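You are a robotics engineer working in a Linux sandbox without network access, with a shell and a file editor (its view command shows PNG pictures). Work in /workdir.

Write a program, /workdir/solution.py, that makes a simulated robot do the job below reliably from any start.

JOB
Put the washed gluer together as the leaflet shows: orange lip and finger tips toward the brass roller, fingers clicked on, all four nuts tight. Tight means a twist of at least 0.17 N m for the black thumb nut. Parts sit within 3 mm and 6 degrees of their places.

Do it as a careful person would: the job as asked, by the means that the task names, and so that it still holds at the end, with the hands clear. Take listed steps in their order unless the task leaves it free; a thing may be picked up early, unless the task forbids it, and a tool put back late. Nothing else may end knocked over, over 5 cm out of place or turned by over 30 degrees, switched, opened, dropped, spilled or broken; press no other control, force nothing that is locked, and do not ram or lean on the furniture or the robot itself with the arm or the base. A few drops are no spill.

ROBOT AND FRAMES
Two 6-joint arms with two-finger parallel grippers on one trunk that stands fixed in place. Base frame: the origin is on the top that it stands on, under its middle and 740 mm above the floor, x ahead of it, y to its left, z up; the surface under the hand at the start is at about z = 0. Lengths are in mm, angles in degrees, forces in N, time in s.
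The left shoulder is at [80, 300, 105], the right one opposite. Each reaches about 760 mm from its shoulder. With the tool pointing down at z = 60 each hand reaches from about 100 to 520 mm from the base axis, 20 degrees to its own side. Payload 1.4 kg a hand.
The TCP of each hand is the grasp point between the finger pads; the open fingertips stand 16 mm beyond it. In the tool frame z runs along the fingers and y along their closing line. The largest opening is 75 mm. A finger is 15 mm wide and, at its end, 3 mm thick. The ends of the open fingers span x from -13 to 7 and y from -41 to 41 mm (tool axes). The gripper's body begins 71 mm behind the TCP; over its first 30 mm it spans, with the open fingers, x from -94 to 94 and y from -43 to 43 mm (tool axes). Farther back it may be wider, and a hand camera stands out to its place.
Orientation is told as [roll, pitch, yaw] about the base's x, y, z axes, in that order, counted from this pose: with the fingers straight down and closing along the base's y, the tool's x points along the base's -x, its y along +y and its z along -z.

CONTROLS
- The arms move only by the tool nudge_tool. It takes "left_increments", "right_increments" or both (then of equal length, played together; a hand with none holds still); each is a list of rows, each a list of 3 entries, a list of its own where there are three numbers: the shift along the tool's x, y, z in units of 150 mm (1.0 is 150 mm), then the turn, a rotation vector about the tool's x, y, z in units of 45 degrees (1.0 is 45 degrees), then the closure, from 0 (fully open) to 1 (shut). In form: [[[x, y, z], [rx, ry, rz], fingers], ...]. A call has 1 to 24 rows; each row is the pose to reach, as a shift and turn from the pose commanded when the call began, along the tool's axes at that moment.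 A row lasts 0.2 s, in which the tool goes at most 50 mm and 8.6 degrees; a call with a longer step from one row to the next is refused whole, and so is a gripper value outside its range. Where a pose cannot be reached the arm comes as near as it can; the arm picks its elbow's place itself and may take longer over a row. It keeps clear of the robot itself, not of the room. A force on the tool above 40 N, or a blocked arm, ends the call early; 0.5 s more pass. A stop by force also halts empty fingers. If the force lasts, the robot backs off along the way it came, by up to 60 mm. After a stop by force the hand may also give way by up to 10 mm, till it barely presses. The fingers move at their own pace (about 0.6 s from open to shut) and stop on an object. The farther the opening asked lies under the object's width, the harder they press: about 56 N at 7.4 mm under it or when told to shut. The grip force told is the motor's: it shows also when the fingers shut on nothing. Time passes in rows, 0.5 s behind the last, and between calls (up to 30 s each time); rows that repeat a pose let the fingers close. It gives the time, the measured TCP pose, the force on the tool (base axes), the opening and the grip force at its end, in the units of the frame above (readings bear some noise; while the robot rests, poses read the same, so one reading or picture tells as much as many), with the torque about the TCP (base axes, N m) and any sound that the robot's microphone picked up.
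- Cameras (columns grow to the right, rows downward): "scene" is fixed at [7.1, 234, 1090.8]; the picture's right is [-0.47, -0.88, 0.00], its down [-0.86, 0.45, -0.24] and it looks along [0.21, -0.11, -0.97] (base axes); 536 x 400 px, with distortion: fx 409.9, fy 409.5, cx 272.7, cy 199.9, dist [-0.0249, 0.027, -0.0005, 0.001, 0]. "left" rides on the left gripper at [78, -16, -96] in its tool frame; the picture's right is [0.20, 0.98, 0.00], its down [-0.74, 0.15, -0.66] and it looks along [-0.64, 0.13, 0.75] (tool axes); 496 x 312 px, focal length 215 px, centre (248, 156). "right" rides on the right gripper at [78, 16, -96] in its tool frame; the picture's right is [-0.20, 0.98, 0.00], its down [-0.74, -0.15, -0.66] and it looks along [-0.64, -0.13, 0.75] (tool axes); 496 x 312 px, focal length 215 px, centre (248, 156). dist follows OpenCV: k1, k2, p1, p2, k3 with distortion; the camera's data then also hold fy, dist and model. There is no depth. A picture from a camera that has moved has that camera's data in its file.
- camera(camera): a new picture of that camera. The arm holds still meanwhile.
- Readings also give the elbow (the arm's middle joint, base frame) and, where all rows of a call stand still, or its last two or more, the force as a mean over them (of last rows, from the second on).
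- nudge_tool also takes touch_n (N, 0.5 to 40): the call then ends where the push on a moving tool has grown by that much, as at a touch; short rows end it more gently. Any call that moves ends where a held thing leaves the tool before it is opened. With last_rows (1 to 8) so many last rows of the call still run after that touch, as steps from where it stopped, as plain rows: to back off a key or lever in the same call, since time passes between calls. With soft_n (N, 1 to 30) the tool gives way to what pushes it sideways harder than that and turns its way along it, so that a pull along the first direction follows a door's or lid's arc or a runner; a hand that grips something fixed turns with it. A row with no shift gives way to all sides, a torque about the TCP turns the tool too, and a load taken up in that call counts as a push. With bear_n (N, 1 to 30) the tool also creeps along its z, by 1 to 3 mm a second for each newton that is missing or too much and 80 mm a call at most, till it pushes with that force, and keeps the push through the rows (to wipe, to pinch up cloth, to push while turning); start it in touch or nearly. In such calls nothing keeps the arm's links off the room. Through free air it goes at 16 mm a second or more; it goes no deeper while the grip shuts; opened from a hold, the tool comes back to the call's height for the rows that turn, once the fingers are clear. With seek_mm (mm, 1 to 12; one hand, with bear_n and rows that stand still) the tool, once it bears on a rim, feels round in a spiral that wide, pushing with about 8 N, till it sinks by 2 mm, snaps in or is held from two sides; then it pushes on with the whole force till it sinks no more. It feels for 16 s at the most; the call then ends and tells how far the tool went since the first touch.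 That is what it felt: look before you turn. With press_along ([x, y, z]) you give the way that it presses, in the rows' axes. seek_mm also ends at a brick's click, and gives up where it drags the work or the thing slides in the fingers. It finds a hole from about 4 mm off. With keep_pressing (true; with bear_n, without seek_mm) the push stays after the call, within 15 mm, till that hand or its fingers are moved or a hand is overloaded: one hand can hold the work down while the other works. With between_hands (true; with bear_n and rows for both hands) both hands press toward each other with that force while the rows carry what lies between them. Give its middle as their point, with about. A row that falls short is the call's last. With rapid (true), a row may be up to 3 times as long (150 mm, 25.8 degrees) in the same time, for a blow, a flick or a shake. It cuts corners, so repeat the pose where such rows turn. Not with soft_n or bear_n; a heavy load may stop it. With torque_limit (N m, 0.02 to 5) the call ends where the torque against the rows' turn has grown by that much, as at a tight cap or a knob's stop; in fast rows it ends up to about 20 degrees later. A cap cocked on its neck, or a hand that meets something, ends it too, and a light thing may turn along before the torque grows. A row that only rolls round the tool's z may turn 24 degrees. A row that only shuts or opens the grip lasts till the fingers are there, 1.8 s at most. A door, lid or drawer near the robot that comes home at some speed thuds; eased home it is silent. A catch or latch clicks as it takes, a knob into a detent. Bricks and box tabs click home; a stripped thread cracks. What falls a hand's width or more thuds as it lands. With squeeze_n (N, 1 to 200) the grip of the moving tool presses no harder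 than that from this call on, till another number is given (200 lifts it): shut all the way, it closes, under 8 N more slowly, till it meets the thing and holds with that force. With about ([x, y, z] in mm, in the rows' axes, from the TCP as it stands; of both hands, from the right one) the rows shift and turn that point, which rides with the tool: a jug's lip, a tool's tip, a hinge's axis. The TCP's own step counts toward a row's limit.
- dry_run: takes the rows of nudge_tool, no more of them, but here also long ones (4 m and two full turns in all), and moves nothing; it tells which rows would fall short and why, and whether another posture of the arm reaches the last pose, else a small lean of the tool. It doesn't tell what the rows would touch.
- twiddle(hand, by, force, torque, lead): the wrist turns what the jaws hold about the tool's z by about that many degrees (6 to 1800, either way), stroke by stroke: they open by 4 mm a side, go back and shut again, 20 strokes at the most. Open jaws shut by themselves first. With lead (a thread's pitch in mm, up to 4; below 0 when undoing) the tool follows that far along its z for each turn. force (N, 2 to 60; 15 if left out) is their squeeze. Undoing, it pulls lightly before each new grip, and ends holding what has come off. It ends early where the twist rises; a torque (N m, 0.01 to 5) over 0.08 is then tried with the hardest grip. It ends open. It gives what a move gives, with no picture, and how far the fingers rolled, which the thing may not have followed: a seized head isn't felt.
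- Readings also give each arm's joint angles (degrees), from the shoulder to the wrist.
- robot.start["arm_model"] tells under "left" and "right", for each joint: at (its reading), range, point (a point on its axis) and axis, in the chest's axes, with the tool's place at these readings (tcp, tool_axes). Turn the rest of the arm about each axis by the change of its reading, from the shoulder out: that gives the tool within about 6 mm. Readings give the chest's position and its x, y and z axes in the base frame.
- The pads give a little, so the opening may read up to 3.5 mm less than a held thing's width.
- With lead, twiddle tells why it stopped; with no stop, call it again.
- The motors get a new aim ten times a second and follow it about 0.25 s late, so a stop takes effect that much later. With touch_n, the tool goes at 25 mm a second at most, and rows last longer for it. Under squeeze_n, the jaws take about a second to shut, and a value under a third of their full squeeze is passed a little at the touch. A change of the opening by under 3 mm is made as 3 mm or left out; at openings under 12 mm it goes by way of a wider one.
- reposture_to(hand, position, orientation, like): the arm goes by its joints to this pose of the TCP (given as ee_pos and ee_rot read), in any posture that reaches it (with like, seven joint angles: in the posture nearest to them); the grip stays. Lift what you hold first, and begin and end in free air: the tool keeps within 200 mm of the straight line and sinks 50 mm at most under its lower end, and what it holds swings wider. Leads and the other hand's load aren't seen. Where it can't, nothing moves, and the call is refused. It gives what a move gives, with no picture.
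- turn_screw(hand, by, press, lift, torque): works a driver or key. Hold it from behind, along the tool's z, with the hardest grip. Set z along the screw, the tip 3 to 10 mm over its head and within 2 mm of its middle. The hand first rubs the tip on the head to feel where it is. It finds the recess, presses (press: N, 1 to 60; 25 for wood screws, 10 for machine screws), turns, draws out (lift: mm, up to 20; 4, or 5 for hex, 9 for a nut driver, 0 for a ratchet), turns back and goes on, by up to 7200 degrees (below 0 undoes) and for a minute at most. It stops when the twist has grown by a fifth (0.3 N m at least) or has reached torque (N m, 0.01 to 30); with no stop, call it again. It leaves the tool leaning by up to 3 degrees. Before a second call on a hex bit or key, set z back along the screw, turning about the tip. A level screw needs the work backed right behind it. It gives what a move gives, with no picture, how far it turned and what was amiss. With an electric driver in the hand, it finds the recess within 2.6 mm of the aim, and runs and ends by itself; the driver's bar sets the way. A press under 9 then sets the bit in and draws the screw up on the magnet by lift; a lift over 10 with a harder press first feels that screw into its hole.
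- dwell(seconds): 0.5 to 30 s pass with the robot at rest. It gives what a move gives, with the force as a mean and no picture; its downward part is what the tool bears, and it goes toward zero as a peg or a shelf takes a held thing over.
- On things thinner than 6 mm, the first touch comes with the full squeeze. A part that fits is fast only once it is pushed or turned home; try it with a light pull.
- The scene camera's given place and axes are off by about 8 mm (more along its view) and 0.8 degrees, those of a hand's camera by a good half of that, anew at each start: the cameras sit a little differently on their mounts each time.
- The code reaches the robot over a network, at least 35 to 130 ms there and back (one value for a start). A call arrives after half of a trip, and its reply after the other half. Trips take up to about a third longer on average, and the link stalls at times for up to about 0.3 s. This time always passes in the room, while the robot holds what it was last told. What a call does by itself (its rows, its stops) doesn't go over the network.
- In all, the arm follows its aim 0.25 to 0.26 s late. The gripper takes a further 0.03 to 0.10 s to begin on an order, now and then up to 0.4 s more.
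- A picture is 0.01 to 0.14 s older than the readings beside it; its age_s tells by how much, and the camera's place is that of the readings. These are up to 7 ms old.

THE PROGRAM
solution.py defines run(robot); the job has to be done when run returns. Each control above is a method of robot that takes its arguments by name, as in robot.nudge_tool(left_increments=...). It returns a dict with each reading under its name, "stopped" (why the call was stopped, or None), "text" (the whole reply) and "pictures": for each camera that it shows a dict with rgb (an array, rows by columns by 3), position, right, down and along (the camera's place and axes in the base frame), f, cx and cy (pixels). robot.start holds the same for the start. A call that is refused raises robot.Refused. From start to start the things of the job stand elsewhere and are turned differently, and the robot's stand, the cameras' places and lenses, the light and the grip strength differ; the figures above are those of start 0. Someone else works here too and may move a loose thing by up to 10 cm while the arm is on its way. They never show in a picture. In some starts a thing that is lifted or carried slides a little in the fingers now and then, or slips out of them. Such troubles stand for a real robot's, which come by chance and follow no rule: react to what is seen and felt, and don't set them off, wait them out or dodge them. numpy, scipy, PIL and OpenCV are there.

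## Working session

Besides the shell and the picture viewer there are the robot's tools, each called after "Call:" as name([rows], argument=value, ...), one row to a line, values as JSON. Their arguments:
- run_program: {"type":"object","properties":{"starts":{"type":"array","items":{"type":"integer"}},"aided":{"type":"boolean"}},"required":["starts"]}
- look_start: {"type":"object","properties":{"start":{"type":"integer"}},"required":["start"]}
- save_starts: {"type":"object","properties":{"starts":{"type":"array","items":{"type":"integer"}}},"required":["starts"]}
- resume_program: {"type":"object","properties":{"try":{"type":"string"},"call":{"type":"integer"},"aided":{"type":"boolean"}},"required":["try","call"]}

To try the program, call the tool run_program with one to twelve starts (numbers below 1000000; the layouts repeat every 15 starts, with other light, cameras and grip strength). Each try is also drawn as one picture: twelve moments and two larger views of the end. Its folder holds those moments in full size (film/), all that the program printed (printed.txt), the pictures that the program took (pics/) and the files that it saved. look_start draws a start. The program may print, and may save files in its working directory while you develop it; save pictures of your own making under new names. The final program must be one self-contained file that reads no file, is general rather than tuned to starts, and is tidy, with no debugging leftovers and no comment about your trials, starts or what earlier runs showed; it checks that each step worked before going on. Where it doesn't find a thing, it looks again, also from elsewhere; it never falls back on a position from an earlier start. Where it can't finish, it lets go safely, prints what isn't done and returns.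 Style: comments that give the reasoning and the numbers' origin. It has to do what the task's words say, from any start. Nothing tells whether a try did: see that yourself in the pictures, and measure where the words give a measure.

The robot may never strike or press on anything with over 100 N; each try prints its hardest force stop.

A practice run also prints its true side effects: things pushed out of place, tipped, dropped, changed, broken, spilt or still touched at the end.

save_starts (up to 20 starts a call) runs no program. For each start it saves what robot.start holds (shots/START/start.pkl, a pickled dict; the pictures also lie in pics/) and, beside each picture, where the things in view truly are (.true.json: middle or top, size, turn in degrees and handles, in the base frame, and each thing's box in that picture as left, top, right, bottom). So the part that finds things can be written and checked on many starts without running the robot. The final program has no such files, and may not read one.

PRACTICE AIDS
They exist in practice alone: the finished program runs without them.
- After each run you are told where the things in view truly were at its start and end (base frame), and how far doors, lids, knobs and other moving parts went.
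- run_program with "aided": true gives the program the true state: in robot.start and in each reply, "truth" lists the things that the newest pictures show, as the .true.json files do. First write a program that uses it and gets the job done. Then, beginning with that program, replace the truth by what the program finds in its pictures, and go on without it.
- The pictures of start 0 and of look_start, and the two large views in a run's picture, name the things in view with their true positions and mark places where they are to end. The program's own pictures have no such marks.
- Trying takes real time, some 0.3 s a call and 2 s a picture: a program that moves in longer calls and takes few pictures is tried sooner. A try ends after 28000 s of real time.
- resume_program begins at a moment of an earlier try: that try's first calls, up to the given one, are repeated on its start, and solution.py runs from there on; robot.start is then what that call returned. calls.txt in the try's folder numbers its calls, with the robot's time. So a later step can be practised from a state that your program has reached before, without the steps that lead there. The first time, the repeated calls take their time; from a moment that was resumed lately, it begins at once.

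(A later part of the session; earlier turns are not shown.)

```bash
cd /workdir && cat src/p3_arm.py src/p4_parts.py
```

```text
# ---------------------------------------------------------------------------------------------
# The arms
# ---------------------------------------------------------------------------------------------

JOINTS = [0, 1, 3, 4, 5, 6]  # the readings' third joint is a dummy
OPEN = 75.0
STIFFNESS = np.array([80.0, 85, 80, 10, 10, 10])  # N m per radian, from the joints' give under a load
STRAIGHTEST = 39.0  # with the elbow bent less than this, the readings go off by 5 to 15 mm
FRICTION = 0.1  # degrees by which a sliding joint trails its aim
# A joint sticks up to 0.4 degrees off its aim. A shake that dies away leaves it in the middle.
SHAKE = np.outer([0.9, -0.8, 0.7, -0.6, 0.5, -0.4, 0.3, 0], [1, 1, -1, 1, 1, 1])


class Arm:
    """One arm. Its methods take true poses and allow for the errors of the readings."""

    def __init__(self, robot, side):
        self.robot, self.side = robot, side
        self.sign = 1 if side == "left" else -1
        model, chest = robot.start["arm_model"][side], np.round(robot.start["chest position"])
        self.rest, self.range = np.array(model["at"])[JOINTS], np.array(model["range"], float)[JOINTS]
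        self.range[2, 0] = STRAIGHTEST
        axes, points = np.array(model["axis"])[JOINTS], np.array(model["point"])[JOINTS] + chest
        self.foot = points[0] * [1, 1, 0]
        self.screws = np.zeros((6, 4, 4))
        for screw, axis, point in zip(self.screws, axes / norm(axes, axis=1, keepdims=True), points):
            screw[:3] = np.c_[skew(axis), np.cross(point, axis)]
        self.rest_pose = shift(*model["tcp"] + chest)
        self.rest_pose[:3, :3] = Rotation.from_matrix(np.array(model["tool_axes"]).T).as_matrix()
        self.set_errors(np.zeros(18))
        self.q, self.snapped = self.rest, False
        self.read(robot.start)
        self.mount = self.told_mount = inv(self.reading) @ View(robot.start["pictures"][side]).camera
        self.aim, self.aim_known = self.reading, False  # the commanded pose, which no reply tells
        self.goal = self.q  # where the joints are meant to be
        self.trim = np.zeros(6)  # what the aim needs beyond that, in degrees
        self.weight, self.load_point = 0.0, np.zeros(3)  # the load, and its place in the tool's axes
        self.grip = OPEN  # the opening asked for
        self.held = None
        self.stop = ""  # why a move was last cut short

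    # Kinematics

    def set_errors(self, errors):
        """The readings' errors: six joint offsets, a move of the tool and a move of the foot (radians)."""
        self.errors, self.offsets = errors, np.degrees(errors[:6])
        # The range binds both the reading, which is commanded, and the true angle, which meets the end stop.
        self.limits = self.range - np.c_[np.minimum(self.offsets, 0), np.maximum(self.offsets, 0)]
        self.tool_error, self.foot_error = twist(errors[6:12]), about(self.foot, twist(errors[12:]))

    def forward(self, q):
        """The pose that is read at these joint angles, and the joints' motions in the tool's axes."""
        t = np.radians(q - self.rest)[:, None, None]
        turns = np.eye(4) + np.sin(t) * self.screws + (1 - np.cos(t)) * (self.screws @ self.screws)
        chain = [self.rest_pose]
        for T in turns[::-1]:
            chain.append(T @ chain[-1])
        outer = np.array(chain[5::-1])
        motions = inv(outer) @ self.screws @ outer
        return chain[-1], motions[:, [0, 1, 2, 2, 0, 1], [3, 3, 3, 1, 2, 0]].T

    def inverse(self, pose, q):
        scale = np.array([1, 1, 1, 200, 200, 200])  # the wrist is about 200 mm long
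        for _ in range(25):
            here, J = self.forward(q)
            error, J = scale * untwist(inv(here) @ pose), scale[:, None] * J
            if abs(error).max() < 0.01:
                return q
            step = np.degrees(np.linalg.solve(J.T @ J + 9 * np.eye(6), J.T @ error))
            q = q + step * min(1, 25 / abs(step).max())
        return None

    def pose_at(self, q):
        return self.foot_error @ self.forward(q + self.offsets)[0] @ self.tool_error

    def joints_for(self, pose, near=None, spare=1.0):
        """Joint angles for a true pose, or None if it would leave less than `spare` degrees to a limit."""
        if near is None:
            bearing = self.bearing_of(pose[:3, 3])
            roll = (yaw_of(pose @ DOWN) - bearing + 180) % 360 - 180
            near = np.array([-self.sign * bearing, 30, 80, 60, 90, self.sign * roll])
        q = self.inverse(inv(self.foot_error) @ pose @ inv(self.tool_error), near + self.offsets)
        return None if q is None or self.spare(q - self.offsets) < spare else q - self.offsets

    def needs(self, pose, near=None):
        q = self.joints_for(pose, near, spare=0.5)
        if q is None:
            raise Trouble("it is out of reach")
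        return q

    def spare(self, q):
        return min((q - self.limits[:, 0]).min(), (self.limits[:, 1] - q).min())

    def bearing_of(self, point):
        return np.degrees(np.arctan2(point[1] - self.foot[1], point[0] - self.foot[0]))

    def lifted(self, q, height):
        """Joint angles that much higher; the tool leans outward as far as the wrist's range needs it."""
        pose = raised(self.pose_at(q), height)
        outward = turn(yaw=self.bearing_of(pose[:3, 3]))
        for lean in range(0, 50, 3):
            higher = self.joints_for(about(pose[:3, 3], outward @ turn(pitch=-lean) @ inv(outward)) @ pose, q,
                                     min(4, self.spare(q)))
            if higher is not None:
                return higher
        return None

    def give(self, q, force):
        """By how much the aim must lead the joints for the tool to exert a force at the load point."""
        pose, J = self.forward(q)
        force = (self.foot_error @ self.forward(q + self.offsets)[0])[:3, :3].T @ force
        return np.degrees(J.T @ np.r_[force, np.cross(self.load_point, force)] / 1000 / STIFFNESS)

    # Commands

    @property
    def pose(self):
        return self.pose_at(self.q)

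    @property
    def lag(self):
        """How far the load point is from its goal, in the base's axes."""
        return moved(self.pose, self.load_point) - moved(self.pose_at(self.goal), self.load_point)

    def read(self, reply):
        self.reading = shift(*reply[self.side + "_ee_pos"]) @ turn(*reply[self.side + "_ee_rot"]) @ DOWN
        self.q = self.inverse(self.reading, np.array(reply[self.side + "_joint angles"])[JOINTS])
        self.opening, self.torque = reply[self.side + "_opening"], reply[self.side + "_torque"][2]
        self.text = reply["text"]
        self.snapped = self.snapped or "snap" in self.text or "click" in self.text

    def rows(self, poses):
        steps = [untwist(inv(self.aim) @ pose) for pose in poses]
        for last, x in zip(steps, steps[1:]):
            if norm(x[3:] - last[3:]) > np.pi:  # past half a turn, a rotation vector flips
                x[3:] *= 1 - 2 * np.pi / norm(x[3:])
        return {self.side + "_increments": [[list(x[:3] / 150), list(np.degrees(x[3:]) / 45), 1 - self.grip / OPEN]
                                            for x in steps]}

    def send(self, aims):
        """Plays a row for each set of joint angles."""
        poses = [self.aim]
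        for q in aims:
            last, pose = poses[-1], self.forward(q)[0]
            distance, angle = gap(last, pose)
            count = int(max(distance / 48, angle / 8.2)) + 1  # a row may be 50 mm and 8.6 degrees long
            poses += [blend(last, pose, (k + 1) / count) for k in range(count)]
        for first in range(1, len(poses), 24):
            reply = self.robot.nudge_tool(**self.rows(poses[first:first + 24]))
            self.read(reply)
            self.aim = poses[first:first + 24][-1]
            if reply["stopped"] or "out of reach" in self.text:
                self.aim, self.goal = self.reading, self.q
                self.aim_known = "now the measured one" in self.text
                note('STOP', self.side, reply["stopped"], [l for l in self.text.split('\n') if 'reach' in l])  # dbg
                self.stop = reply["stopped"] or "the pose is out of reach"
                raise Trouble(self.stop)

    def aim_for(self, q, push=0.0):
        return q + self.trim + self.give(q, np.array([0, 0, self.weight - push]))

    def renew_aim(self):
        """Makes the commanded pose known again by the one call that takes an absolute pose."""
        angles = Rotation.from_matrix((self.aim @ DOWN)[:3, :3]).as_euler("xyz", degrees=True)
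        try:
            self.read(self.robot.reposture_to(hand=self.side, position=list(self.aim[:3, 3]),
                                              orientation=list(angles), like=list(np.insert(self.q, 2, 0))))
            self.aim_known, self.trim = True, np.zeros(6)
        except self.robot.Refused:
            pass  # settling makes up for a wrong aim, only more slowly

    def correct_aim(self):
        """In free air: puts most of a miss of the goal down to the commanded pose, and makes up for it."""
        here, goal = self.forward(self.q)[0], self.forward(self.goal)[0]
        self.aim = blend(goal, here, 0.7) @ inv(goal) @ self.aim
        self.send([self.aim_for(self.goal)] * 2)

    def follow(self, path, push=0.0, shake=False):
        """Goes through a list of joint angles, one a row, leading each moving joint by its friction."""
        steps = np.diff([self.goal] + list(path), axis=0)
        aims = [self.aim_for(q, push) + FRICTION * np.tanh(step / 0.05) for q, step in zip(path, steps)]
        self.goal = path[-1]
        self.send(aims + list(self.aim_for(self.goal, push) + SHAKE) if shake else aims)

    def eased(self, a, b):
        """The rows from one set of joint angles to another, slow at both ends."""
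        distance, angle = gap(self.pose_at(a), self.pose_at(b))
        count = int(max(distance / 28, angle / 5, abs(b - a).max() / 5)) + 2
        return [a + share * (b - a) for share in 0.5 - 0.5 * np.cos(np.pi * np.arange(1, count + 1) / count)]

    def straight(self, pose, step=10.0, push=0.0, shake=False):
        """Goes in a straight line, `step` mm a row."""
        start, path = self.pose_at(self.goal), [self.goal]
        distance, angle = gap(start, pose)
        count = int(max(distance, 3 * angle) / step) + 1
        for k in range(count):
            path.append(self.joints_for(blend(start, pose, (k + 1) / count), path[-1], 0))
            if path[-1] is None:
                raise Trouble("the way is out of reach")
        self.follow(path[1:], push, shake)

    def rise(self, height):
        path = [self.lifted(self.goal, z) for z in np.linspace(0, height, int(height / 8) + 2)[1:]]
        self.follow([self.goal] + [q for q in path if q is not None])

    def shake(self):
        self.send(self.aim_for(self.goal) + SHAKE)

    def go(self, pose, tolerance=0.8):
        """Goes straight to a pose in free air and settles there; on the way it learns the weight that it carries."""
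        self.straight(pose, shake=True)
        likely = self.held.kind.weight if self.held else 0.0
        for attempt in range(5):
            if attempt:
                self.shake()
            lag, error = self.lag, self.goal - self.q
            # Each landing scatters by 0.4 mm, so little is learnt from a small miss.
            gain = 0.9 if norm(lag) > 2.5 else 0.2
            per_newton = self.give(self.goal, np.array([0, 0, 1.0]))
            extra = per_newton @ error / (per_newton @ per_newton)
            # The limits keep a hand that is held up from pressing harder and harder.
            self.weight = np.clip(self.weight + gain * extra, likely - 2, likely + 2.5)
            self.trim = np.clip(self.trim + 0.5 * gain * (error - extra * per_newton), -1.5, 1.5)
            if norm(lag[:2]) < tolerance and abs(lag[2]) < 2 * tolerance:
                break
        note('   go', attempt, lag, self.weight, self.trim)  # dbg
        if norm(lag) > 5:
            self.relax(likely)
            self.aim_known = False
            raise Trouble("the hand is held up")

    def relax(self, weight):
        """Stops pushing: the arm stays where it is and bears this weight."""
        self.goal, self.weight, self.trim = self.q, weight, np.zeros(6)
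        self.send([self.aim_for(self.goal)] * 2)

    def set_grip(self, opening, squeeze=200):
        self.grip = float(np.clip(opening, 0, OPEN))
        self.read(self.robot.nudge_tool(**self.rows([self.aim] * 3), squeeze_n=squeeze))

    def picture(self):
        view = View(self.robot.camera(camera=self.side)["pictures"][self.side])
        view.arm, view.q, view.opening = self, self.q, self.opening
        self.mount_camera(view)
        keep(self, view)  # dbg
        return view

    def mount_camera(self, view):
        view.tool = self.pose_at(view.q)
        view.camera = view.tool @ self.mount
        view.blockers = hand_bodies(inv(self.mount), view.opening)[:3]

    def calibrate_camera(self):
        """Finds the camera's place on the hand from the outlines of the fingers at three openings."""
        views = []
        for opening in (15, 45, OPEN):
            self.set_grip(opening)
            views.append(self.picture())
        fit = fit_hand(views, inv(self.told_mount))
        note('mount', self.side, fit.share, untwist(fit.pose @ self.told_mount) * U)  # dbg
        self.mount = inv(fit.pose)
        return fit.share > 0.75  # a wrong place gives 0.65 at most, the right one 0.85 or more


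def fit_hand(views, told):
    """The tool's pose in the camera's axes. It is up to 11 mm off the told one along each axis, but hardly turned."""
    for view in views:
        view.camera, view.blockers = np.eye(4), []
    offsets = grid(19, 1.0, np.eye(3))
    votes = sum(view.votes(JAW, told @ jaw, offsets) for view in views for jaw in jaw_poses(view.opening))
    prior, fits = np.diag(sigmas(4, 0.5) ** -2.0), []
    for _ in range(8):
        best = offsets[votes.argmax()]
        votes[norm(offsets - best, axis=1) < 2.5] = 0
        tool = shift(*best) @ told
        for reach in (4, 3, 2, 2, 1.5, 1.5):
            parts = []
            for view in views:
                jaws = [tool @ jaw for jaw in jaw_poses(view.opening)]
                for jaw, other in (jaws, jaws[::-1]):
                    parts.append(view.equations(view.visible_edges(JAW, jaw, [(JAW, other)]), jaw, np.eye(4), reach))
            H, g, share = (sum(column) for column in zip(*parts))
            tool = twist(np.linalg.solve(H + prior, g - prior @ untwist(tool @ inv(told)))) @ tool
        fits.append(Fit(tool, share / len(parts)))
    return max(fits, key=lambda fit: fit.share)
# ---------------------------------------------------------------------------------------------
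# The parts, and how they are found
# ---------------------------------------------------------------------------------------------

# Ranges of (redder, bluer, brighter) against the table, wide enough for highlights and shade.
BARE = (-0.07, -0.08, -1.2), (0.07, 0.08, 0.6)
STEEL = (0.08, 0.03, -0.6), (0.3, 0.24, 3)
BLACK = (0.07, 0.0, -4), (0.3, 0.3, -0.25)
NYLON = (0.08, -0.09, -0.6), (0.28, 0.11, 3)
BRASS = (0.08, -3, -2), (0.55, -0.22, 3)
BRONZE = (0.2, -3, -2), (0.7, -0.25, 3)
RED = (0.55, -0.25, -3), (3, 0.3, 3)
ORANGE = (0.5, -0.8, -3), (0.9, -0.25, 3)
PAPER = (0.08, -3, -4), (3, 3, 3)


def painted(colour, limits):
    return cv2.inRange(colour.astype(np.float32), *limits) / np.float32(255)


class Kind:
    """A kind of part.

    seats: its places (x, y, z) in the frame's axes
    entry: the height over its seat at which it enters its guides
    hold: where the fingertips may take it (a list of x, y, z), whether they close along "x" or "y", and its width there
    weight: roughly, as the arm's sag showed it
    period: the turn about the vertical after which it looks and fits the same (0 if it is round)
    rests: the heights at which its origin may lie before it is picked up
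    coloured: picks the solids that have the colour, if not all have it
    ledge: for what goes in tipped, the height over its seat at which its low side is in and its high side still out
    tip: the roll and pitch with which it goes in, which lower one side by 5 mm
    aside: how far along x it keeps off its seat on the way down, to clear the caps or the pillars
    proud: how high over its seat it stays when it has only been dropped in
    """

    def __init__(self, name, shape, colour, seats, entry, hold, weight=0.0, period=180, rests=(0,),
                 coloured=slice(None), ledge=None, tip=(3.5, 0), aside=0.0, proud=0.0):
        self.name, self.shape, self.colour, self.entry, self.weight = name, shape, colour, entry, weight
        self.seats, self.count = [shift(*seat) for seat in seats], len(seats)
        self.tips, self.across, self.width = hold
        self.period, self.rests = period, rests
        self.ledge, self.tip, self.aside, self.proud = ledge, tip, aside, proud
        self.floor = -shape.corners[:, 2].min()  # its origin's height on the bare table
        self.patch = Shape(3.0)
        for corners in shape.corners_by_solid[coloured]:
            self.patch.solid(corners)
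        self.patch.done()
        self.upright, self.toppled, self.tumble = self, [], None

    def turns(self):
        return [turn(yaw=yaw) for yaw in range(0, 360, self.period or 45)]

    def may_topple(self, lie, hold, tumble):
        """Adds a side on which it may lie after a fall.

        lie: the roll and pitch that put it there
        hold: as above, in level axes under the middle of its first solid
        tumble: the roll and pitch that take it well past its tipping point, one side nearer to upright
        """
        side = self.shape.grounded(turn(*lie) @ shift(*-self.shape.corners_by_solid[0].mean(0)))
        kind = copy(self)
        kind.shape, kind.patch, kind.period = self.shape.turned(side), self.patch.turned(side), 360
        kind.tips, kind.across, kind.width = hold
        kind.tumble = kind.shape.grounded(turn(*tumble))
        kind.label = f'{lie}'  # dbg
        self.toppled.append(kind)

    def propped(self):
        """Poses in which it leans on something, with one side up to 24 mm higher than the other."""
        rolls, pitches = (np.degrees(np.arctan(np.arange(-24, 25, 6) / max(40, 2 * self.shape.half[k]))) for k in (1, 0))
        pitches = [0] if self.floor else pitches  # a roller looks the same at any pitch
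        return [raised(self.shape.grounded(turn(roll, pitch)), z)
                for roll in rolls for pitch in pitches for z in (0, 7, 14) if roll or pitch]


def on_cheeks(z):
    return [(0, a * CHEEK_Y, z) for a in SIGNS]


PAN = Kind("glue pan", pan_shape(), STEEL, [(0, 0, BASE_TOP)], 7,
           ([(a * 37, y, 15) for a in SIGNS for y in (-19, 19)], "x", 2), 1.6, ledge=6.2, tip=(2.2, 4.2))
BRASS_ROLLER = Kind("brass roller", roller_shape(20, 7), BRASS, [(0, 0, SILL + 20)], 15, ([(0, 0, -12)], "x", 40), 5.0,
                    rests=(25,), coloured=slice(1), ledge=11.2)
BLACK_ROLLER = Kind("black roller", roller_shape(14, 6), BLACK, [(0, 0, SILL + 54.4)], 13, ([(0, 0, -10)], "x", 28),
                    2.0, rests=(25,), coloured=slice(1), ledge=7.0)
WIPER = Kind("wiper bar", bar_shape(True), ORANGE, [(-NOTCH_X, 0, NOTCH_FLOOR - 3)], 22,
             ([(0, y, 9) for y in (0, -25, 25)], "x", 15.8), 1.2, period=360, coloured=slice(3, 4), ledge=16.9,
             aside=0.9)
PEG_BAR = Kind("peg bar", bar_shape(False), STEEL, [(NOTCH_X, 0, NOTCH_FLOOR - 3)], 17,
               ([(0, y, 3) for y in (0, -20, 20, -35, 35, -55, 55)], "x", 15.8), 1.5, ledge=16.9)
PLATE = Kind("feed plate", plate_shape(), STEEL, [(PILLAR_X, 0, PILLAR_TOP)], 10, ([(0, 0, -1), (0, 0, -7)], "x", 56),
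             1.5, rests=(0, 10), aside=-5.0)
STRIP = Kind("strip", strip_shape(), NYLON, [(0, 0, 0)], 0, ([], "x", 28))  # is only looked for, never moved
CAP = Kind("red cap", cap_shape(), RED, on_cheeks(POST_TOP), 22.5, ([(x, 0, 1.5) for x in (0, -25, 25)], "y", 17.8))
BRONZE_BEARING = Kind("bronze bearing", bearing_shape(15, 30), BRONZE, on_cheeks(SILL), 64, ([(0, 0, 12)], "y", 19), 1.0)
NYLON_BEARING = Kind("nylon bearing", bearing_shape(19.4, 32), NYLON, on_cheeks(SILL + 30), 34, ([(0, 0, 12)], "y", 19))
FINGER = Kind("brass finger", finger_shape(), BRASS, [(NOTCH_X, a * PEG_PITCH, NOTCH_FLOOR + 13) for a in (-1, 0, 1)],
              6.5, ([(0, 0, 3)], "y", 13.8), period=360)
NUT = Kind("thumb nut", nut_shape(), BLACK, [(b * STUD_X, a * CHEEK_Y, POST_TOP + 10) for a in SIGNS for b in SIGNS],
           12.5, ([(0, 0, 2)], "y", 24.4), period=0, proud=6.0)
# The large ones first: the small ones are not looked for on top of them.
KINDS = PAN, BRASS_ROLLER, BLACK_ROLLER, WIPER, PLATE, PEG_BAR, STRIP, CAP, BRONZE_BEARING, NYLON_BEARING, FINGER, NUT

# The hand can lean by 36 degrees either way about the fingers' closing line, or by 55 degrees sideways,
# before it meets the table. The parts tip over at 55 degrees at most, the long ones at 45.
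for roll in (90, -90, 180):
    FINGER.may_topple((roll, 0), ([(0, 0, 3.5)], "y", 13.8), (0, 72))
FINGER.may_topple((0, 90), ([(0, 0, 5.5)], "y", 13.8), (0, -72))
for bearing in (BRONZE_BEARING, NYLON_BEARING):
    bearing.may_topple((90, 0), ([(0, 0, 3)], "x", 38), (-72, 0))
    bearing.may_topple((0, 90), ([(0, 0, 14)], "y", 19), (0, -72))
    bearing.may_topple((180, 0), ([(0, 0, 14)], "y", 19), (0, 72))
NUT.may_topple((90, 0), ([(0, 0, 6)], "x", 24.4), (-72, 0))
CAP.may_topple((90, 0), ([(0, 0, 8)], "y", 9.5), (-50, 0))
WIPER.may_topple((0, -90), ([(0, 0, 8)], "x", 15.8), (0, 55))
WIPER.may_topple((180, 0), ([(0, 0, 11)], "x", 15.8), (0, -55))
PEG_BAR.may_topple((0, 90), ([(0, y, 8) for y in (-20, 20)], "x", 15.8), (0, -55))


class Part:
    def __init__(self, kind, pose):
        self.kind = kind
        self.pose = pose  # None while it is held
        self.first_pose = self.taken_from = pose
        self.in_hand = self.grasped = None  # its pose in the tool's axes while it is held, and before any wobble
        self.refused = set()  # grips that have led to trouble
        self.seat = None  # its seat in the frame's axes, while it stands in that seat's guides
        self.fitted = False  # whether it is to stay there
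        self.tight = False

    @property
    def shape(self):
        return self.kind.shape


class Overhead:
    """The table from straight above, put together from pictures; rows go along x, columns along y."""
    CELL, CORNER, SIZE = 2.0, np.array([40.0, -540.0]), (570, 310)

    def __init__(self, views, height):
        to_table = np.array([[0, self.CELL, self.CORNER[0]], [self.CELL, 0, self.CORNER[1]], [0, 0, height], [0, 0, 1]])
        total, weights = 0, np.full(self.SIZE[::-1], 1e-12)
        for view in views:
            lens = np.array([[view.focal, 0, view.centre[0]], [0, view.focal, view.centre[1]], [0, 0, 1]])
            warp = lens @ inv(view.camera)[:3] @ to_table
            pixels = np.mgrid[:view.size[0], :view.size[1]].T.reshape(-1, 2)
            rays = view.on_plane(pixels, height) - view.camera[:3, 3]
            # The steepest view of a spot rules, since it shows the least of the things' sides.
            weight = (np.maximum(-rays[:, 2], 0) / norm(rays, axis=1)).reshape(view.size[::-1]) ** 12
            weight = (weight * ~view.hand_mask() * (weight > 1e-5)).astype(np.float32)
            flat = cv2.warpPerspective(np.dstack([view.colour, weight]).astype(np.float32), warp, self.SIZE,
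                                       flags=cv2.INTER_LINEAR | cv2.WARP_INVERSE_MAP)
            total, weights = total + flat[..., :3] * flat[..., 3:], weights + flat[..., 3]
        self.colour, self.seen = total / weights[..., None], weights > 1e-6
        self.bare = painted(self.colour, BARE) * self.seen

    def footprint(self, bodies, grow=0.0, corner=CORNER, size=SIZE):
        mask = np.zeros(size[::-1], np.uint8)
        for shape, pose in bodies:
            for corners in shape.corners_by_solid:
                cells = (moved(pose, corners)[:, :2] - corner)[:, ::-1] / self.CELL
                cv2.fillConvexPoly(mask, cv2.convexHull((16 * cells).round().astype(np.int32)), 1, shift=4)
        return cv2.dilate(mask, cv2.getStructuringElement(cv2.MORPH_ELLIPSE, (2 * round(grow / self.CELL) + 1,) * 2))

    def cover(self, values, mask):
        """The mean of the values under a mask, for every place of its middle."""
        return cv2.filter2D(values.astype(np.float32), -1, np.float32(mask / mask.sum()), borderType=cv2.BORDER_CONSTANT)

    def stencil(self, shape, yaw, grow=0.0):
        half = int((norm(shape.corners[:, :2], axis=1).max() + 30) / self.CELL)
        return self.footprint([(shape, turn(yaw=yaw))], grow, -half * self.CELL, (2 * half + 1,) * 2)

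    def peaks(self, scores, yaws, apart, count):
        """The best poses of a stack of score maps, one for each yaw, that lie `apart` from each other."""
        best, poses = np.max(scores, axis=0), []
        for _ in range(count):
            row, column = np.unravel_index(best.argmax(), best.shape)
            if best[row, column] <= 0:
                break
            yaw = yaws[np.argmax([score[row, column] for score in scores])]
            poses.append(shift(*self.CORNER + self.CELL * np.array([row, column])) @ turn(yaw=yaw))
            cv2.circle(best, (int(column), int(row)), int(apart / self.CELL), 0, -1)
        return poses

    def candidates(self, kind, taken):
        """Poses at which the kind's outline is filled with its colour and has none of it round it."""
        paint = painted(self.colour, kind.colour) * self.seen * (1 - self.footprint(taken))
        yaws, scores = range(0, kind.period or 1, 6 if kind.shape.radius > 60 else 15), []
        for yaw in yaws:
            ring = self.stencil(kind.shape, yaw, 14) - self.stencil(kind.shape, yaw, 4)
            inside = self.cover(paint, self.stencil(kind.patch, yaw))
            scores.append((inside - 0.25) * (1.2 + self.cover(self.bare - paint, ring)))
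        return self.peaks(scores, yaws, 20, kind.count + 3)

    def leaflet(self, frame):
        """The pose of the leaflet's board: a straight edge of its width with bare table before it."""
        margin, yaws, scores = Shape(8.0), np.arange(-24, 25, 1.5), []
        margin.box((0, 12), (-212, 212), (0, 1))
        margin.done()
        paper = painted(self.colour, PAPER) * self.seen
        for yaw in yaws:
            inside = self.stencil(margin, yaw)
            before = self.footprint([(margin, turn(yaw=yaw) @ shift(x=-14))], 0, -(len(inside) // 2) * self.CELL, inside.shape)
            scores.append(self.cover(paper, inside) - self.cover(paper, before) - 0.5)
        behind = self.CORNER[0] + self.CELL * np.arange(self.SIZE[1]) > frame[0, 3] + 60
        return self.peaks(np.array(scores) * behind[:, None], yaws, 20, 1)


def clear_views(views, shape, pose, others):
    """The views that show most of a shape, the clearest first."""
    merits = []
    for view in views:
        points = moved(inv(view.camera) @ pose, shape.skin[::1 + len(shape.skin) // 40])
        share = view.unblocked(points, others).mean()
        merits.append((share > 0.4) * share ** 2 / norm(points.mean(0)))
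    return [views[k] for k in np.argsort(merits)[::-1] if merits[k] > 0]


def likeness(view, kind, fit, others=()):
    """How well a fit explains the picture, from 0 to 1: by its edges and by its colour."""
    mask = view.silhouette([(kind.patch, fit.pose)]) & ~view.hand_mask() & ~view.silhouette(others)
    paint = painted(view.colour, kind.colour)[mask]
    return fit.share * (min(1.0, 0.3 + paint.mean()) if len(paint) else 1.0)


def lying(view, kind, guesses, reach, spread, others=()):
    """The best fit of a loose part within `reach` mm and `spread` degrees of one of the guesses."""
    step = min(10.0, np.degrees(3 / kind.shape.radius))
    yaws = np.arange(-(spread // step), spread // step + 1) * step if kind.period else [0]
    fits = []
    for pose in view.sweep(kind.shape, [swivelled(guess, yaw) for guess in guesses for yaw in yaws], grid(reach, 1.5), 4):
        sigma = sigmas((4, 4, 0.5), (0.2, 0.2, 6)) if is_flat(pose) else sigmas((4, 4, 3), (4, 4, 6))
        fits.append(view.fit(kind.shape, pose, sigma, others=others, reaches=(3, 2, 2, 1.5, 1.5)))
        fits[-1].likeness = likeness(view, kind, fits[-1])
    return max(fits, key=lambda fit: fit.likeness)


def is_flat(pose):
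    return tilt_of(pose) < 1.5


def search(kind, views, taken, screens, lies):
    """Where the views show parts of a kind, outside the `taken` bodies, as (likeness, part).

    lies: lists of poses over a spot on the table, of which each list gets a try of its own
    """
    found, overhead = [], Overhead(views, kind.rests[0] + kind.shape.centre[2])
    for guess in overhead.candidates(kind, taken):
        clear = clear_views(views, kind.shape, raised(guess, kind.rests[0]), screens)[:3]
        small = kind.shape.radius < 35  # too small for the top view to tell its turn
        for poses in lies:
            for first in clear[:2]:
                fit = lying(first, kind, [guess @ pose for pose in poses], 12, kind.period / 2 if small else 8, screens)
                # A look-alike may fit from one side, but not from all.
                fits = [fit] + [lying(view, kind, [fit.pose], 3, 0, screens) for view in clear if view is not first]
                # The kit's parts lie on the table; look-alikes of other kits stand in their trays.
                own, grown = (overhead.footprint([(kind.shape, fit.pose)], grow) for grow in (0, 24))
                alone = min(1.0, 0.7 + overhead.bare[(grown > own) & overhead.seen].mean())
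                found.append((alone * np.mean([each.likeness for each in fits]), Part(kind, fit.pose)))
    return found
```

```bash
cd /workdir && cat src/p5_bench.py src/p6_plans.py
```

```text
# ---------------------------------------------------------------------------------------------
# The bench: what stands where, and how the arms get about
# ---------------------------------------------------------------------------------------------

FOOT, TRUNK, LEAFLET, CRADLE = post_shape(62, 170), post_shape(45, 420), leaflet_shape(), cradle_shape()
CRUISE = 135.0  # clears the studs, the tallest thing of the kit, while the arms are not yet calibrated


class Bench:
    def __init__(self, robot):
        self.robot = robot
        self.arms = [Arm(robot, "left"), Arm(robot, "right")]
        self.frame = None  # the gluer frame's pose
        self.sightings = {}  # for each view, the frame in the tool's axes and a weight matrix
        self.fixtures = [(FOOT, shift(*arm.foot)) for arm in self.arms] + [(TRUNK, np.eye(4))]
        # Until the leaflet is found, the hands keep out of all the room behind the frame.
        self.leaflet = [(LEAFLET, shift(440, y)) for y in (-130, 230)]
        self.parts = []
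        self.last_seen = {}  # for each kind, where a part of it went missing
        self.bare = None  # a top view of the table, for finding a spot to put something down

    def screens(self):
        return self.leaflet + ([] if self.frame is None else [(FRAME, self.frame)])

    def obstacles(self, without=()):
        return self.fixtures + self.screens() + [(part.shape, part.pose) for part in self.parts
                                                 if part.pose is not None and part not in without]

    def assembly(self, but=None):
        return [(part.shape, part.pose) for part in self.parts if part.seat is not None and part.kind is not but]

    # Getting about

    def bodies(self, arm, tool, opening=None):
        held = [] if arm.held is None else [(arm.held.shape, tool @ arm.held.in_hand)]
        return hand_bodies(tool, arm.opening if opening is None else opening) + held

    def way_is_free(self, arm, a, b, margin):
        """Whether the way by the joints keeps off what is known, and above the loose parts, which may be moved."""
        obstacles = self.obstacles()
        count = int(max(gap(arm.pose_at(a), arm.pose_at(b))[0] / 15, abs(a - b).max() / 5)) + 1
        for k in range(count + 1):
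            bodies = self.bodies(arm, arm.pose_at(a + (b - a) * k / count))
            if lowest(bodies) < 42 or clearance(bodies, obstacles, 12.0) < margin:
                return False
        return True

    def robot_allows(self, arm, path):
        """Asks the robot whether a list of joint angles keeps clear of its own body."""
        path = path[::-(1 + len(path) // 24)][::-1]
        text = self.robot.dry_run(**arm.rows([arm.forward(arm.aim_for(q))[0] for q in path]))["text"]
        note('dry', text[:200]) if "fall short" in text else None  # dbg
        return "fall short" not in text

    def column(self, arm, q):
        """Joint angles from q upward in steps of 15 mm, as far as the arm gets without touching anything."""
        column, obstacles = [q], self.obstacles()
        margin = min(2, clearance(self.bodies(arm, arm.pose_at(q)), obstacles) - 0.5)
        for height in range(15, 215, 15):
            higher = arm.lifted(q, height)
            if higher is None or clearance(self.bodies(arm, arm.pose_at(higher)), obstacles) < margin:
                break
            column.append(higher)
        return column

    def travel(self, arm, q):
        """Takes the arm to these joint angles: up, across at the lowest level that is free, and down."""
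        columns = [self.column(arm, end) for end in (arm.goal, q)]
        heights = [np.array([arm.pose_at(each)[2, 3] for each in column]) for column in columns]
        levels = {tuple(min(len(z) - 1, int((z < level).sum())) for z in heights) for level in range(0, 420, 15)}
        # Beside a tall thing there may be no way with 12 mm to spare; then the highest way is the safest.
        ways = [(level, 12) for level in sorted(levels)] + [(level, 0.4) for level in sorted(levels)[:-5:-1]]
        for (i, j), margin in ways:
            up, down = columns[0][:i + 1], columns[1][j::-1]
            if self.way_is_free(arm, up[-1], down[0], margin):
                across = arm.eased(up[-1], down[0])
                if self.robot_allows(arm, up + across + down):
                    if not arm.aim_known:
                        arm.follow(up)
                        arm.renew_aim()
                        up = up[-1:]
                    return arm.follow(up[1:] + across + down[1:])
        raise Trouble("there is no free way")

    def viewpoint(self, arm, point, distance, yaws=(0, 45, -45, 90, -90), leans=(0, 10, 20, 30, 40), floor=60):
        """Joint angles that show a point in the half of the picture that the fingers leave free."""
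        in_tool = moved(arm.mount, np.array([0, -0.27, 0.96]) * distance)
        obstacles = self.obstacles()
        for yaw in yaws:
            for lean in leans:
                tool = shift(*point) @ tool_pose((0, 0, 0), arm.bearing_of(point) + yaw, lean) @ shift(*-in_tool)
                q, bodies = arm.joints_for(tool, spare=4), self.bodies(arm, tool)
                if q is not None and lowest(bodies) > floor and clearance(bodies, obstacles, 15.0) >= 15:
                    return q
        return None

    def look_from(self, arm, q):
        """A picture taken at these joint angles, or None if the arm cannot get there."""
        if q is None:
            return None
        try:
            self.travel(arm, q)
        except Trouble:
            return None
        return arm.picture()

    def look_at(self, arm, point, distance, **limits):
        return self.look_from(arm, self.viewpoint(arm, point, distance, **limits))

    def park(self, arm):
        q = arm.joints_for(tool_pose(arm.foot + [250, arm.sign * 60, 185], arm.sign * 14, 15))
        if abs(q - arm.goal).max() > 5:
            self.travel(arm, q)

    def make_room(self, arm):
        for other in self.arms:
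            if other is not arm:
                self.park(other)

    # Calibration

    def adjust(self):
        """Refines the arms' errors and the frame's pose so that they explain all sightings of the frame."""
        # Joints are off by degrees, links and feet by millimetres; the frame lies flat on the table.
        spread = np.r_[np.radians([2.0] * 6), sigmas((1.5, 0.7, 1.5), 0.3), sigmas((2, 2, 4), (0.5, 0.7, 0.5))]
        prior = np.r_[spread, spread, 1e3, 1e3, 1e3] ** -2.0
        for _ in range(3):
            H, g = np.diag(prior), -prior * np.r_[self.arms[0].errors, self.arms[1].errors, 0, 0, 0]
            for view, (seen, weight) in self.sightings.items():
                arm = view.arm
                back, J = inv(arm.pose_at(view.q)), np.zeros((6, 39))
                first = 18 * self.arms.index(arm)
                J[:, first:first + 18] = np.c_[arm.forward(view.q + arm.offsets)[1], np.eye(6),
                                               adjoint(back @ shift(*arm.foot))]
                J[:, 36:] = -adjoint(back @ self.frame)[:, [0, 1, 5]]
                error = untwist(back @ self.frame @ inv(seen))
                weight = weight / (1 + error @ weight @ error / 100)
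                H, g = H + J.T @ weight @ J, g + J.T @ weight @ error
            step = np.linalg.solve(H, g)
            for k, arm in enumerate(self.arms):
                arm.set_errors(arm.errors + step[18 * k:18 * k + 18])
            self.frame = self.frame @ twist([step[36], step[37], 0, 0, 0, step[38]])

    def sight_frame(self, view, guesses, tilts=(0,), reach=20):
        """Looks for the frame round the guesses, allowing for a camera that is off by the tilts."""
        view.arm.mount_camera(view)
        self.sightings.pop(view, None)
        best = Fit(None)
        for guess in guesses:
            poses = [about(view.tool[:3, 3], turn(a, b)) @ guess @ turn(yaw=yaw)
                     for a in tilts for b in tilts for yaw in tilts]
            for pose in view.slide(FRAME, poses, reach, count=4):
                fit = view.fit(FRAME, pose, sigmas(15, 5), view.tool, reaches=(8, 8, 6, 6, 5, 4, 3, 2, 1.5, 1.5))
                if fit.count > 200 and fit.share > best.share:
                    best = fit
            if best.share > 0.8:
                break
        note('frame', view.arm.side, best.share, best.count, '' if self.frame is None or best.pose is None else untwist(inv(self.frame) @ best.pose) * U)  # dbg
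        if best.share < 0.7:  # a wrong place gives about 0.6, the right one 0.85
            return False
        if self.frame is None:
            self.frame = shift(*best.pose[:2, 3]) @ turn(yaw=yaw_of(best.pose))
        noise = inv(best.information + np.diag(sigmas(20, 10) ** -2.0)) + np.diag(sigmas(0.3, 0.08) ** 2)
        self.sightings[view] = inv(view.tool) @ best.pose, inv(noise)
        return True

    def move_frame(self, pose):
        """Takes note that the frame, which stands loose, has been shifted with all that is in it."""
        pose = shift(*pose[:2, 3]) @ turn(yaw=yaw_of(pose))
        for part in self.parts:
            if part.seat is not None:
                part.pose = pose @ inv(self.frame) @ part.pose
        self.frame = pose

    def calibrate(self, arm):
        """Looks at the frame from many postures, which shows the errors of the arm's readings."""
        unsure = (-5, 0, 5), 36
        for point in ((330, 0, 0), (330, 150, 0), (330, -150, 0)):
            view = self.look_at(arm, point if self.frame is None else self.frame[:3, 3], 330, floor=CRUISE)
            if view is not None and arm.calibrate_camera():
                arm.mount_camera(view)
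                known = [] if self.frame is None else [self.frame]
                if self.sight_frame(view, known + frame_guesses(view), *unsure):
                    break
        else:
            raise Trouble("the frame was not found")
        views = [view]
        for x, y, distance, yaw, lean in ((0, 40, 300, 45, 10), (-30, 60, 270, 85, 0), (0, 0, 260, 20, 35),
                                          (30, -20, 260, -10, 10), (0, 0, 300, -45, 15), (-40, 50, 280, -85, 0),
                                          (-20, -40, 270, -60, 30), (0, 70, 260, 0, 0)):
            self.adjust()
            view = self.look_at(arm, moved(self.frame, (x, arm.sign * y, 20)), distance, yaws=(yaw, 0.6 * yaw),
                                leans=range(lean, 45, 8), floor=CRUISE - 10)
            if view is not None:
                views.append(view)
                self.sight_frame(view, [self.frame]) or self.sight_frame(view, [self.frame], *unsure)
        self.adjust()
        return views

    def survey(self, arm):
        """Pictures of the table in a fan round the arm's foot; each shows a strip 170 mm wide and 500 mm long."""
        views = []
        for bearing in (50, 30, 10, -10, -30, -48, -65):
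            yaw = arm.sign * bearing
            q = arm.joints_for(tool_pose(arm.foot + moved(turn(yaw=yaw), (260, 0, 80)), yaw - arm.sign * 90, -10))
            view = None if q is None else self.look_from(arm, arm.lifted(q, 80))
            views += [view] if view else []
        return views

    def begin(self):
        """Calibrates the arms, and finds the leaflet and the parts in the pictures taken on the way."""
        for arm in self.arms:
            arm.follow(arm.eased(arm.goal, arm.lifted(arm.goal, 70)))
            arm.renew_aim()
        views = []
        for arm in self.arms:
            views += self.calibrate(arm) + self.survey(arm)
            self.park(arm)
        for _ in range(2):  # now that the errors are roughly known, a wrong first fit can be put right
            for view in views:
                self.sight_frame(view, [self.frame], reach=8)
            self.adjust()
        for view in views:
            view.arm.mount_camera(view)
        note('errors', *[arm.errors * np.r_[[57.3] * 6, U, U] for arm in self.arms], untwist(self.frame) * U)  # dbg
        self.bare = Overhead(views, 0)
        self.leaflet = [(LEAFLET, pose) for pose in self.bare.leaflet(self.frame)] or self.leaflet
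        for kind in KINDS:
            self.take_stock(kind, views)
        self.fixtures += [(CRADLE, part.pose) for part in self.parts if part.kind in (BRASS_ROLLER, BLACK_ROLLER)]

    # Finding the parts

    def missing(self, kind):
        return kind.count - sum(part.kind.upright is kind for part in self.parts)

    def lose(self, part, pose):
        self.parts.remove(part)
        self.last_seen[part.kind.upright] = pose[:3, 3]

    def take_stock(self, kind, views, fallen=False):
        """Adds those parts of a kind that the views show and that are not yet known."""
        taken = [body for body in self.obstacles() if body[0] is not CRADLE]

        def find(each, lies, doubt=0.0):
            return [(score - doubt, part) for score, part in search(each, views, taken, self.screens(), lies)]

        def best(found):
            kept, covered = [], self.bare.footprint(taken)
            for score, part in sorted(found, key=lambda item: -item[0]):
                own = self.bare.footprint([(part.shape, part.pose)])
                if (own & covered).sum() < 0.2 * own.sum():
                    kept.append((score, part))
                    covered |= own
            note('stock', kind.name, *[f'{s:.2f}{getattr(p.kind, "label", "")}@{p.pose[0, 3]:.0f},{p.pose[1, 3]:.0f},{p.pose[2, 3]:.0f},{yaw_of(p.pose):.0f}/{tilt_of(p.pose):.0f}' for s, p in kept[:self.missing(kind) + 1]])  # dbg
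            return kept[:self.missing(kind)]

        found = find(kind, [[shift(z=z)] for z in ({*kind.rests, kind.floor} if fallen else kind.rests)])
        if fallen:
            for side in kind.toppled:
                found += find(side, [[np.eye(4)]], doubt=0.03)
            if sum(score > 0.8 for score, _ in best(found)) < self.missing(kind):
                found += find(kind, [kind.propped()], doubt=0.1)  # with so much freedom, wrong fits score higher
        self.parts += [part for score, part in best(found) if score > 0.55]

    def look_round(self, kind, point):
        """Looks for missing parts of a kind near a point, and failing that on the whole table."""
        views = []
        for arm in sorted(self.arms, key=lambda arm: norm(point[:2] - arm.foot[:2])):
            self.make_room(arm)
            for dx, dy in ((0, 0), (-70, 0), (70, 0), (0, -80), (0, 80)):
                view = self.look_at(arm, np.array([point[0] + dx, point[1] + dy, 0]), 270, leans=(-10, 0, 10, 20, 30))
                views += [view] if view else []
            if len(views) > 2:
                break
        if views:
            self.take_stock(kind, views, fallen=True)
        if self.missing(kind):
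            views = []
            for arm in self.arms:
                self.make_room(arm)
                views += self.survey(arm)
            self.take_stock(kind, views, fallen=True)


def frame_guesses(view):
    """Poses round the largest blue patch on the table, the likeliest first."""
    redder, bluer, _ = view.colour.transpose(2, 0, 1)
    mask = cv2.morphologyEx(((bluer > 0.22) & (redder < 0.05)).astype(np.uint8), cv2.MORPH_OPEN, np.ones((5, 5)))
    points = view.on_plane(np.argwhere(mask)[:, ::-1], BASE_TOP)
    points = points[norm(points, axis=1) < 560]
    if len(points) < 2000:
        return []
    x, y, _ = np.percentile(points, (5, 95), axis=0).mean(0)
    offsets = [(dx, dy, yaw) for dx in range(-60, 61, 20) for dy in range(-60, 61, 20) for yaw in range(-30, 31, 10)]
    offsets.sort(key=lambda o: np.hypot(o[0], o[1]) + 3 * abs(o[2]))
    return [shift(x + dx, y + dy) @ turn(yaw=yaw) for dx, dy, yaw in offsets[:60]]
# ---------------------------------------------------------------------------------------------
# Choosing grips
# ---------------------------------------------------------------------------------------------

PICK_GAP, RELEASE_GAP, STROKE_GAP = 12.0, 6.0, 9.0  # by how much the fingers stand wider than the part
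HOVER = 45.0  # the fingertips then clear the tallest loose part
NUT_HOVER = 22.0  # and then a nut that stands at the top of its thread


def access(part):
    """From how high a part is approached, and with how much wider fingers: there is less room in the frame."""
    return (HOVER, PICK_GAP) if part.seat is None else (part.kind.entry + 14, RELEASE_GAP)


class Grip:
    """A way of holding a part: the arm, and the tool's pose in the part's axes."""

    def __init__(self, arm, kind, tips, yaw, lean):
        self.arm, self.kind, self.tips, self.lean, self.key = arm, kind, tips, lean, (arm.side, tips, yaw, lean)
        # A fingertip is 10.8 mm wide, with its middle at (1.6, 0, 16) in the tool's axes.
        corner = 5.4 * abs(np.sin(np.radians(lean)))
        self.tool = shift(*tips) @ tool_pose((0, 0, corner), yaw + 90 * (kind.across == "x"), lean) @ shift(-1.6, 0, -16)

    def cost(self, pose, rise, gap_width, obstacles):
        """How awkward it is to hold the part at this pose and to lift it by `rise`; infinite if it cannot be done."""
        tool = pose @ self.tool
        low = self.arm.joints_for(tool, spare=2.5)
        high = None if low is None else self.arm.joints_for(raised(tool, rise), low, spare=2.5)
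        if high is None:
            return np.inf
        opening = min(OPEN, self.kind.width + gap_width)
        hand = hand_bodies(tool, opening)
        if lowest(hand[:2]) < -4 or lowest(hand[2:]) < 2:  # only the fingertips may press on the table, with 2 N
            return np.inf
        room = min(clearance(hand_bodies(raised(tool, height), opening), obstacles, 6.0)
                   for height in np.linspace(0, rise, 4))
        if room < 0.5:
            return np.inf
        spare = min(self.arm.spare(low), self.arm.spare(high))
        far = norm(tool[:2, 3] - self.arm.foot[:2])  # a stretched arm is softer, a folded one meets its own foot
        off_centre = (2 * norm(self.tips[:2]) / self.kind.shape.radius) ** 2
        return (self.lean / 25) ** 2 + 4 / spare + 1 / room + (far / 450) ** 4 + (150 / far) ** 4 + off_centre


class Plan:
    """One move of a part: the grip, the pose at which it ends, and whether that is to "seat", "rest" or "tumble" it."""

    def __init__(self, cost, part, grip, target, purpose):
        self.cost, self.part, self.grip, self.target, self.purpose = cost, part, grip, target, purpose


def cheapest(plans):
    if not plans:
        raise Trouble("there is no way to take it there")
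    return min(plans, key=lambda plan: plan.cost)


class Planner:
    def __init__(self, bench):
        self.bench = bench

    def grips(self, kind):
        yaws = range(0, 360, 180 if kind.period else 45)
        return [Grip(arm, kind, tips, yaw, lean) for arm in self.bench.arms for tips in kind.tips
                for yaw in yaws for lean in range(-42, 43, 7)]

    def starts(self, parts, grips):
        """The ways to pick up one of the parts, as (cost, part, grip), the best first."""
        starts = [(grip.cost(part.pose, *access(part), self.bench.obstacles([part])), part, grip)
                  for part in parts for grip in grips if grip.key not in part.refused]
        return sorted((start for start in starts if start[0] < np.inf), key=lambda start: start[0])

    def next_move(self, kind, seat):
        """The best way to get one of the loose parts of a kind to its seat, or else toward it."""
        bench, grips = self.bench, self.grips(kind)
        loose = [part for part in bench.parts if part.kind.upright is kind and not part.fitted]
        toppled = [part for part in loose if part.kind is not kind]
        astray = [part for part in loose if part.seat is not None]  # what stands in the frame has to be dealt with first
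        if toppled and not astray:
            return self.toward_upright(toppled[0])
        starts = self.starts(astray or loose, grips)
        if kind is PLATE:
            # On the bare table, the fingertips get only its 4 mm of thickness, and the least slide drops it.
            deep = [start for start in starts if start[2].tips[2] < -5]
            if not deep and (plans := self.onto_strip(starts)):
                return cheapest(plans)
            starts = deep or starts
        seats, obstacles, endings = [bench.frame @ seat @ each for each in kind.turns()], bench.obstacles(astray), {}
        for grip in grips:
            cost, k = min((grip.cost(pose, kind.entry + 14, RELEASE_GAP, obstacles), k) for k, pose in enumerate(seats))
            if cost < np.inf:
                endings[grip] = cost, seats[k]
        plans = [Plan(cost + endings[grip][0], part, grip, endings[grip][1], "seat")
                 for cost, part, grip in starts if grip in endings]
        # From a hand that leans far, the camera sees the seat too flatly: a stop on the way is better.
        steep = [plan for plan in plans if abs(plan.grip.lean) <= 21]
        final_grips = [grip for grip in sorted(endings, key=lambda grip: endings[grip][0]) if abs(grip.lean) <= 21 or not plans]
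        return cheapest(steep or self.relays(starts, final_grips[:3]) or plans)

    def relays(self, starts, final_grips):
        """Moves to spots on the table from which one of the final grips can take the part on."""
        plans = []
        for cost, part, grip in starts[:6] if final_grips else ():
            obstacles = self.bench.obstacles([part])
            for pose in self.free_poses(part, (grip.arm, final_grips[0].arm)):
                total = cost + grip.cost(pose, HOVER, RELEASE_GAP, obstacles)
                if total < np.inf:
                    total += min(each.cost(pose, HOVER, PICK_GAP, obstacles) for each in final_grips)
                if total < np.inf:
                    plans.append(Plan(total, part, grip, pose, "rest"))
                if len(plans) > 11:
                    return plans
        return plans

    def onto_strip(self, starts):
        """Moves of the feed plate onto its strip, where the fingertips can reach past it."""
        rests = [strip.pose @ shift(z=10) @ each for strip in self.bench.parts if strip.kind is STRIP for each in PLATE.turns()]
        plans = [Plan(cost + grip.cost(pose, HOVER, RELEASE_GAP, self.bench.obstacles([part])), part, grip, pose, "rest")
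                 for cost, part, grip in starts for pose in rests]
        return [plan for plan in plans if plan.cost < np.inf]

    def toward_upright(self, part):
        """A move that tumbles a toppled part onto its next side, or else takes it where there is room for that."""
        kind, obstacles, plans = part.kind, self.bench.obstacles([part]), []
        grips = self.grips(kind)
        fit_to_tumble = [grip for grip in grips if lowest(hand_bodies(kind.tumble @ grip.tool, kind.width)[2:]) > 2]
        for cost, _, grip in self.starts([part], fit_to_tumble)[:4]:
            for spot in self.free_poses(part, [grip.arm]):
                total = cost + grip.cost(spot @ kind.tumble, HOVER, RELEASE_GAP, obstacles)
                plans += [Plan(total, part, grip, spot @ kind.tumble, "tumble")] if total < np.inf else []
        starts = self.starts([part], grips)
        return cheapest(plans or self.relays(starts, [grip for grip in fit_to_tumble if starts and grip.arm is starts[0][2].arm]))

    def free_poses(self, part, arms):
        """Poses of the part on bare table, the handiest for these arms first."""
        bench, top = self.bench, self.bench.bare
        gone = top.footprint([(each.shape, each.first_pose) for each in bench.parts], 12)
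        free = (cv2.medianBlur(top.bare.astype(np.uint8), 5) | gone) > top.footprint(bench.obstacles([part]))
        poses = []
        for yaw in range(0, 360, 20):
            under, round_it = (top.cover(free, top.stencil(part.shape, yaw, grow)) for grow in (10, 30))
            for row, column in np.argwhere(under[::10, ::10] > 0.999) * 10:
                point = top.CORNER + top.CELL * np.array([row, column])
                far = [norm(point - arm.foot[:2]) for arm in arms]
                if point[0] > 130 and min(far) > 180:
                    pose = shift(*point, part.kind.floor) @ turn(yaw=yaw)
                    poses.append((max(far) - 300 * round_it[row, column], pose))
        return [pose for _, pose in sorted(poses, key=lambda item: item[0])[:250]]

    def resting_places(self, arm):
        """Where this arm can put down what it holds: best where it came from."""
        part, obstacles = arm.held, self.bench.obstacles()
        for pose in ([] if part.taken_from is None else [part.taken_from]) + self.free_poses(part, [arm]):
            tool = pose @ inv(part.in_hand)
            if (all(arm.joints_for(raised(tool, height)) is not None for height in (-3, HOVER))
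                    and clearance(hand_bodies(tool, part.kind.width + RELEASE_GAP), obstacles) > 0):
                yield pose

    def strokes(self, nut):
        """The grip that turns a nut on its stud the farthest at a time, and its yaws, clockwise in steps of 10 degrees."""
        obstacles, centre, ways = self.bench.obstacles([nut]), (self.bench.frame @ nut.seat)[:3, 3], []
        for arm in self.bench.arms:
            for lean in range(-21, 22, 7):
                grip, yaws = Grip(arm, NUT, (0, 0, 3.5), 0, lean), []
                for yaw in arm.bearing_of(centre) + np.arange(170, -171, -10):
                    tool = shift(*centre) @ turn(yaw=yaw) @ grip.tool
                    free = (all(arm.joints_for(raised(tool, height), spare=3) is not None for height in (0, NUT_HOVER))
                            and clearance(hand_bodies(tool, NUT.width + STROKE_GAP), obstacles) > 2)
                    yaws = yaws[-17:] + [yaw] if free else []
                    ways.append((len(yaws) - abs(lean) / 7 - 6 * (grip.key in nut.refused), grip, yaws))
        _, grip, yaws = max(ways, key=lambda way: way[0])
        if len(yaws) < 4:
            raise Trouble("it is out of reach")
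        return grip, yaws
```

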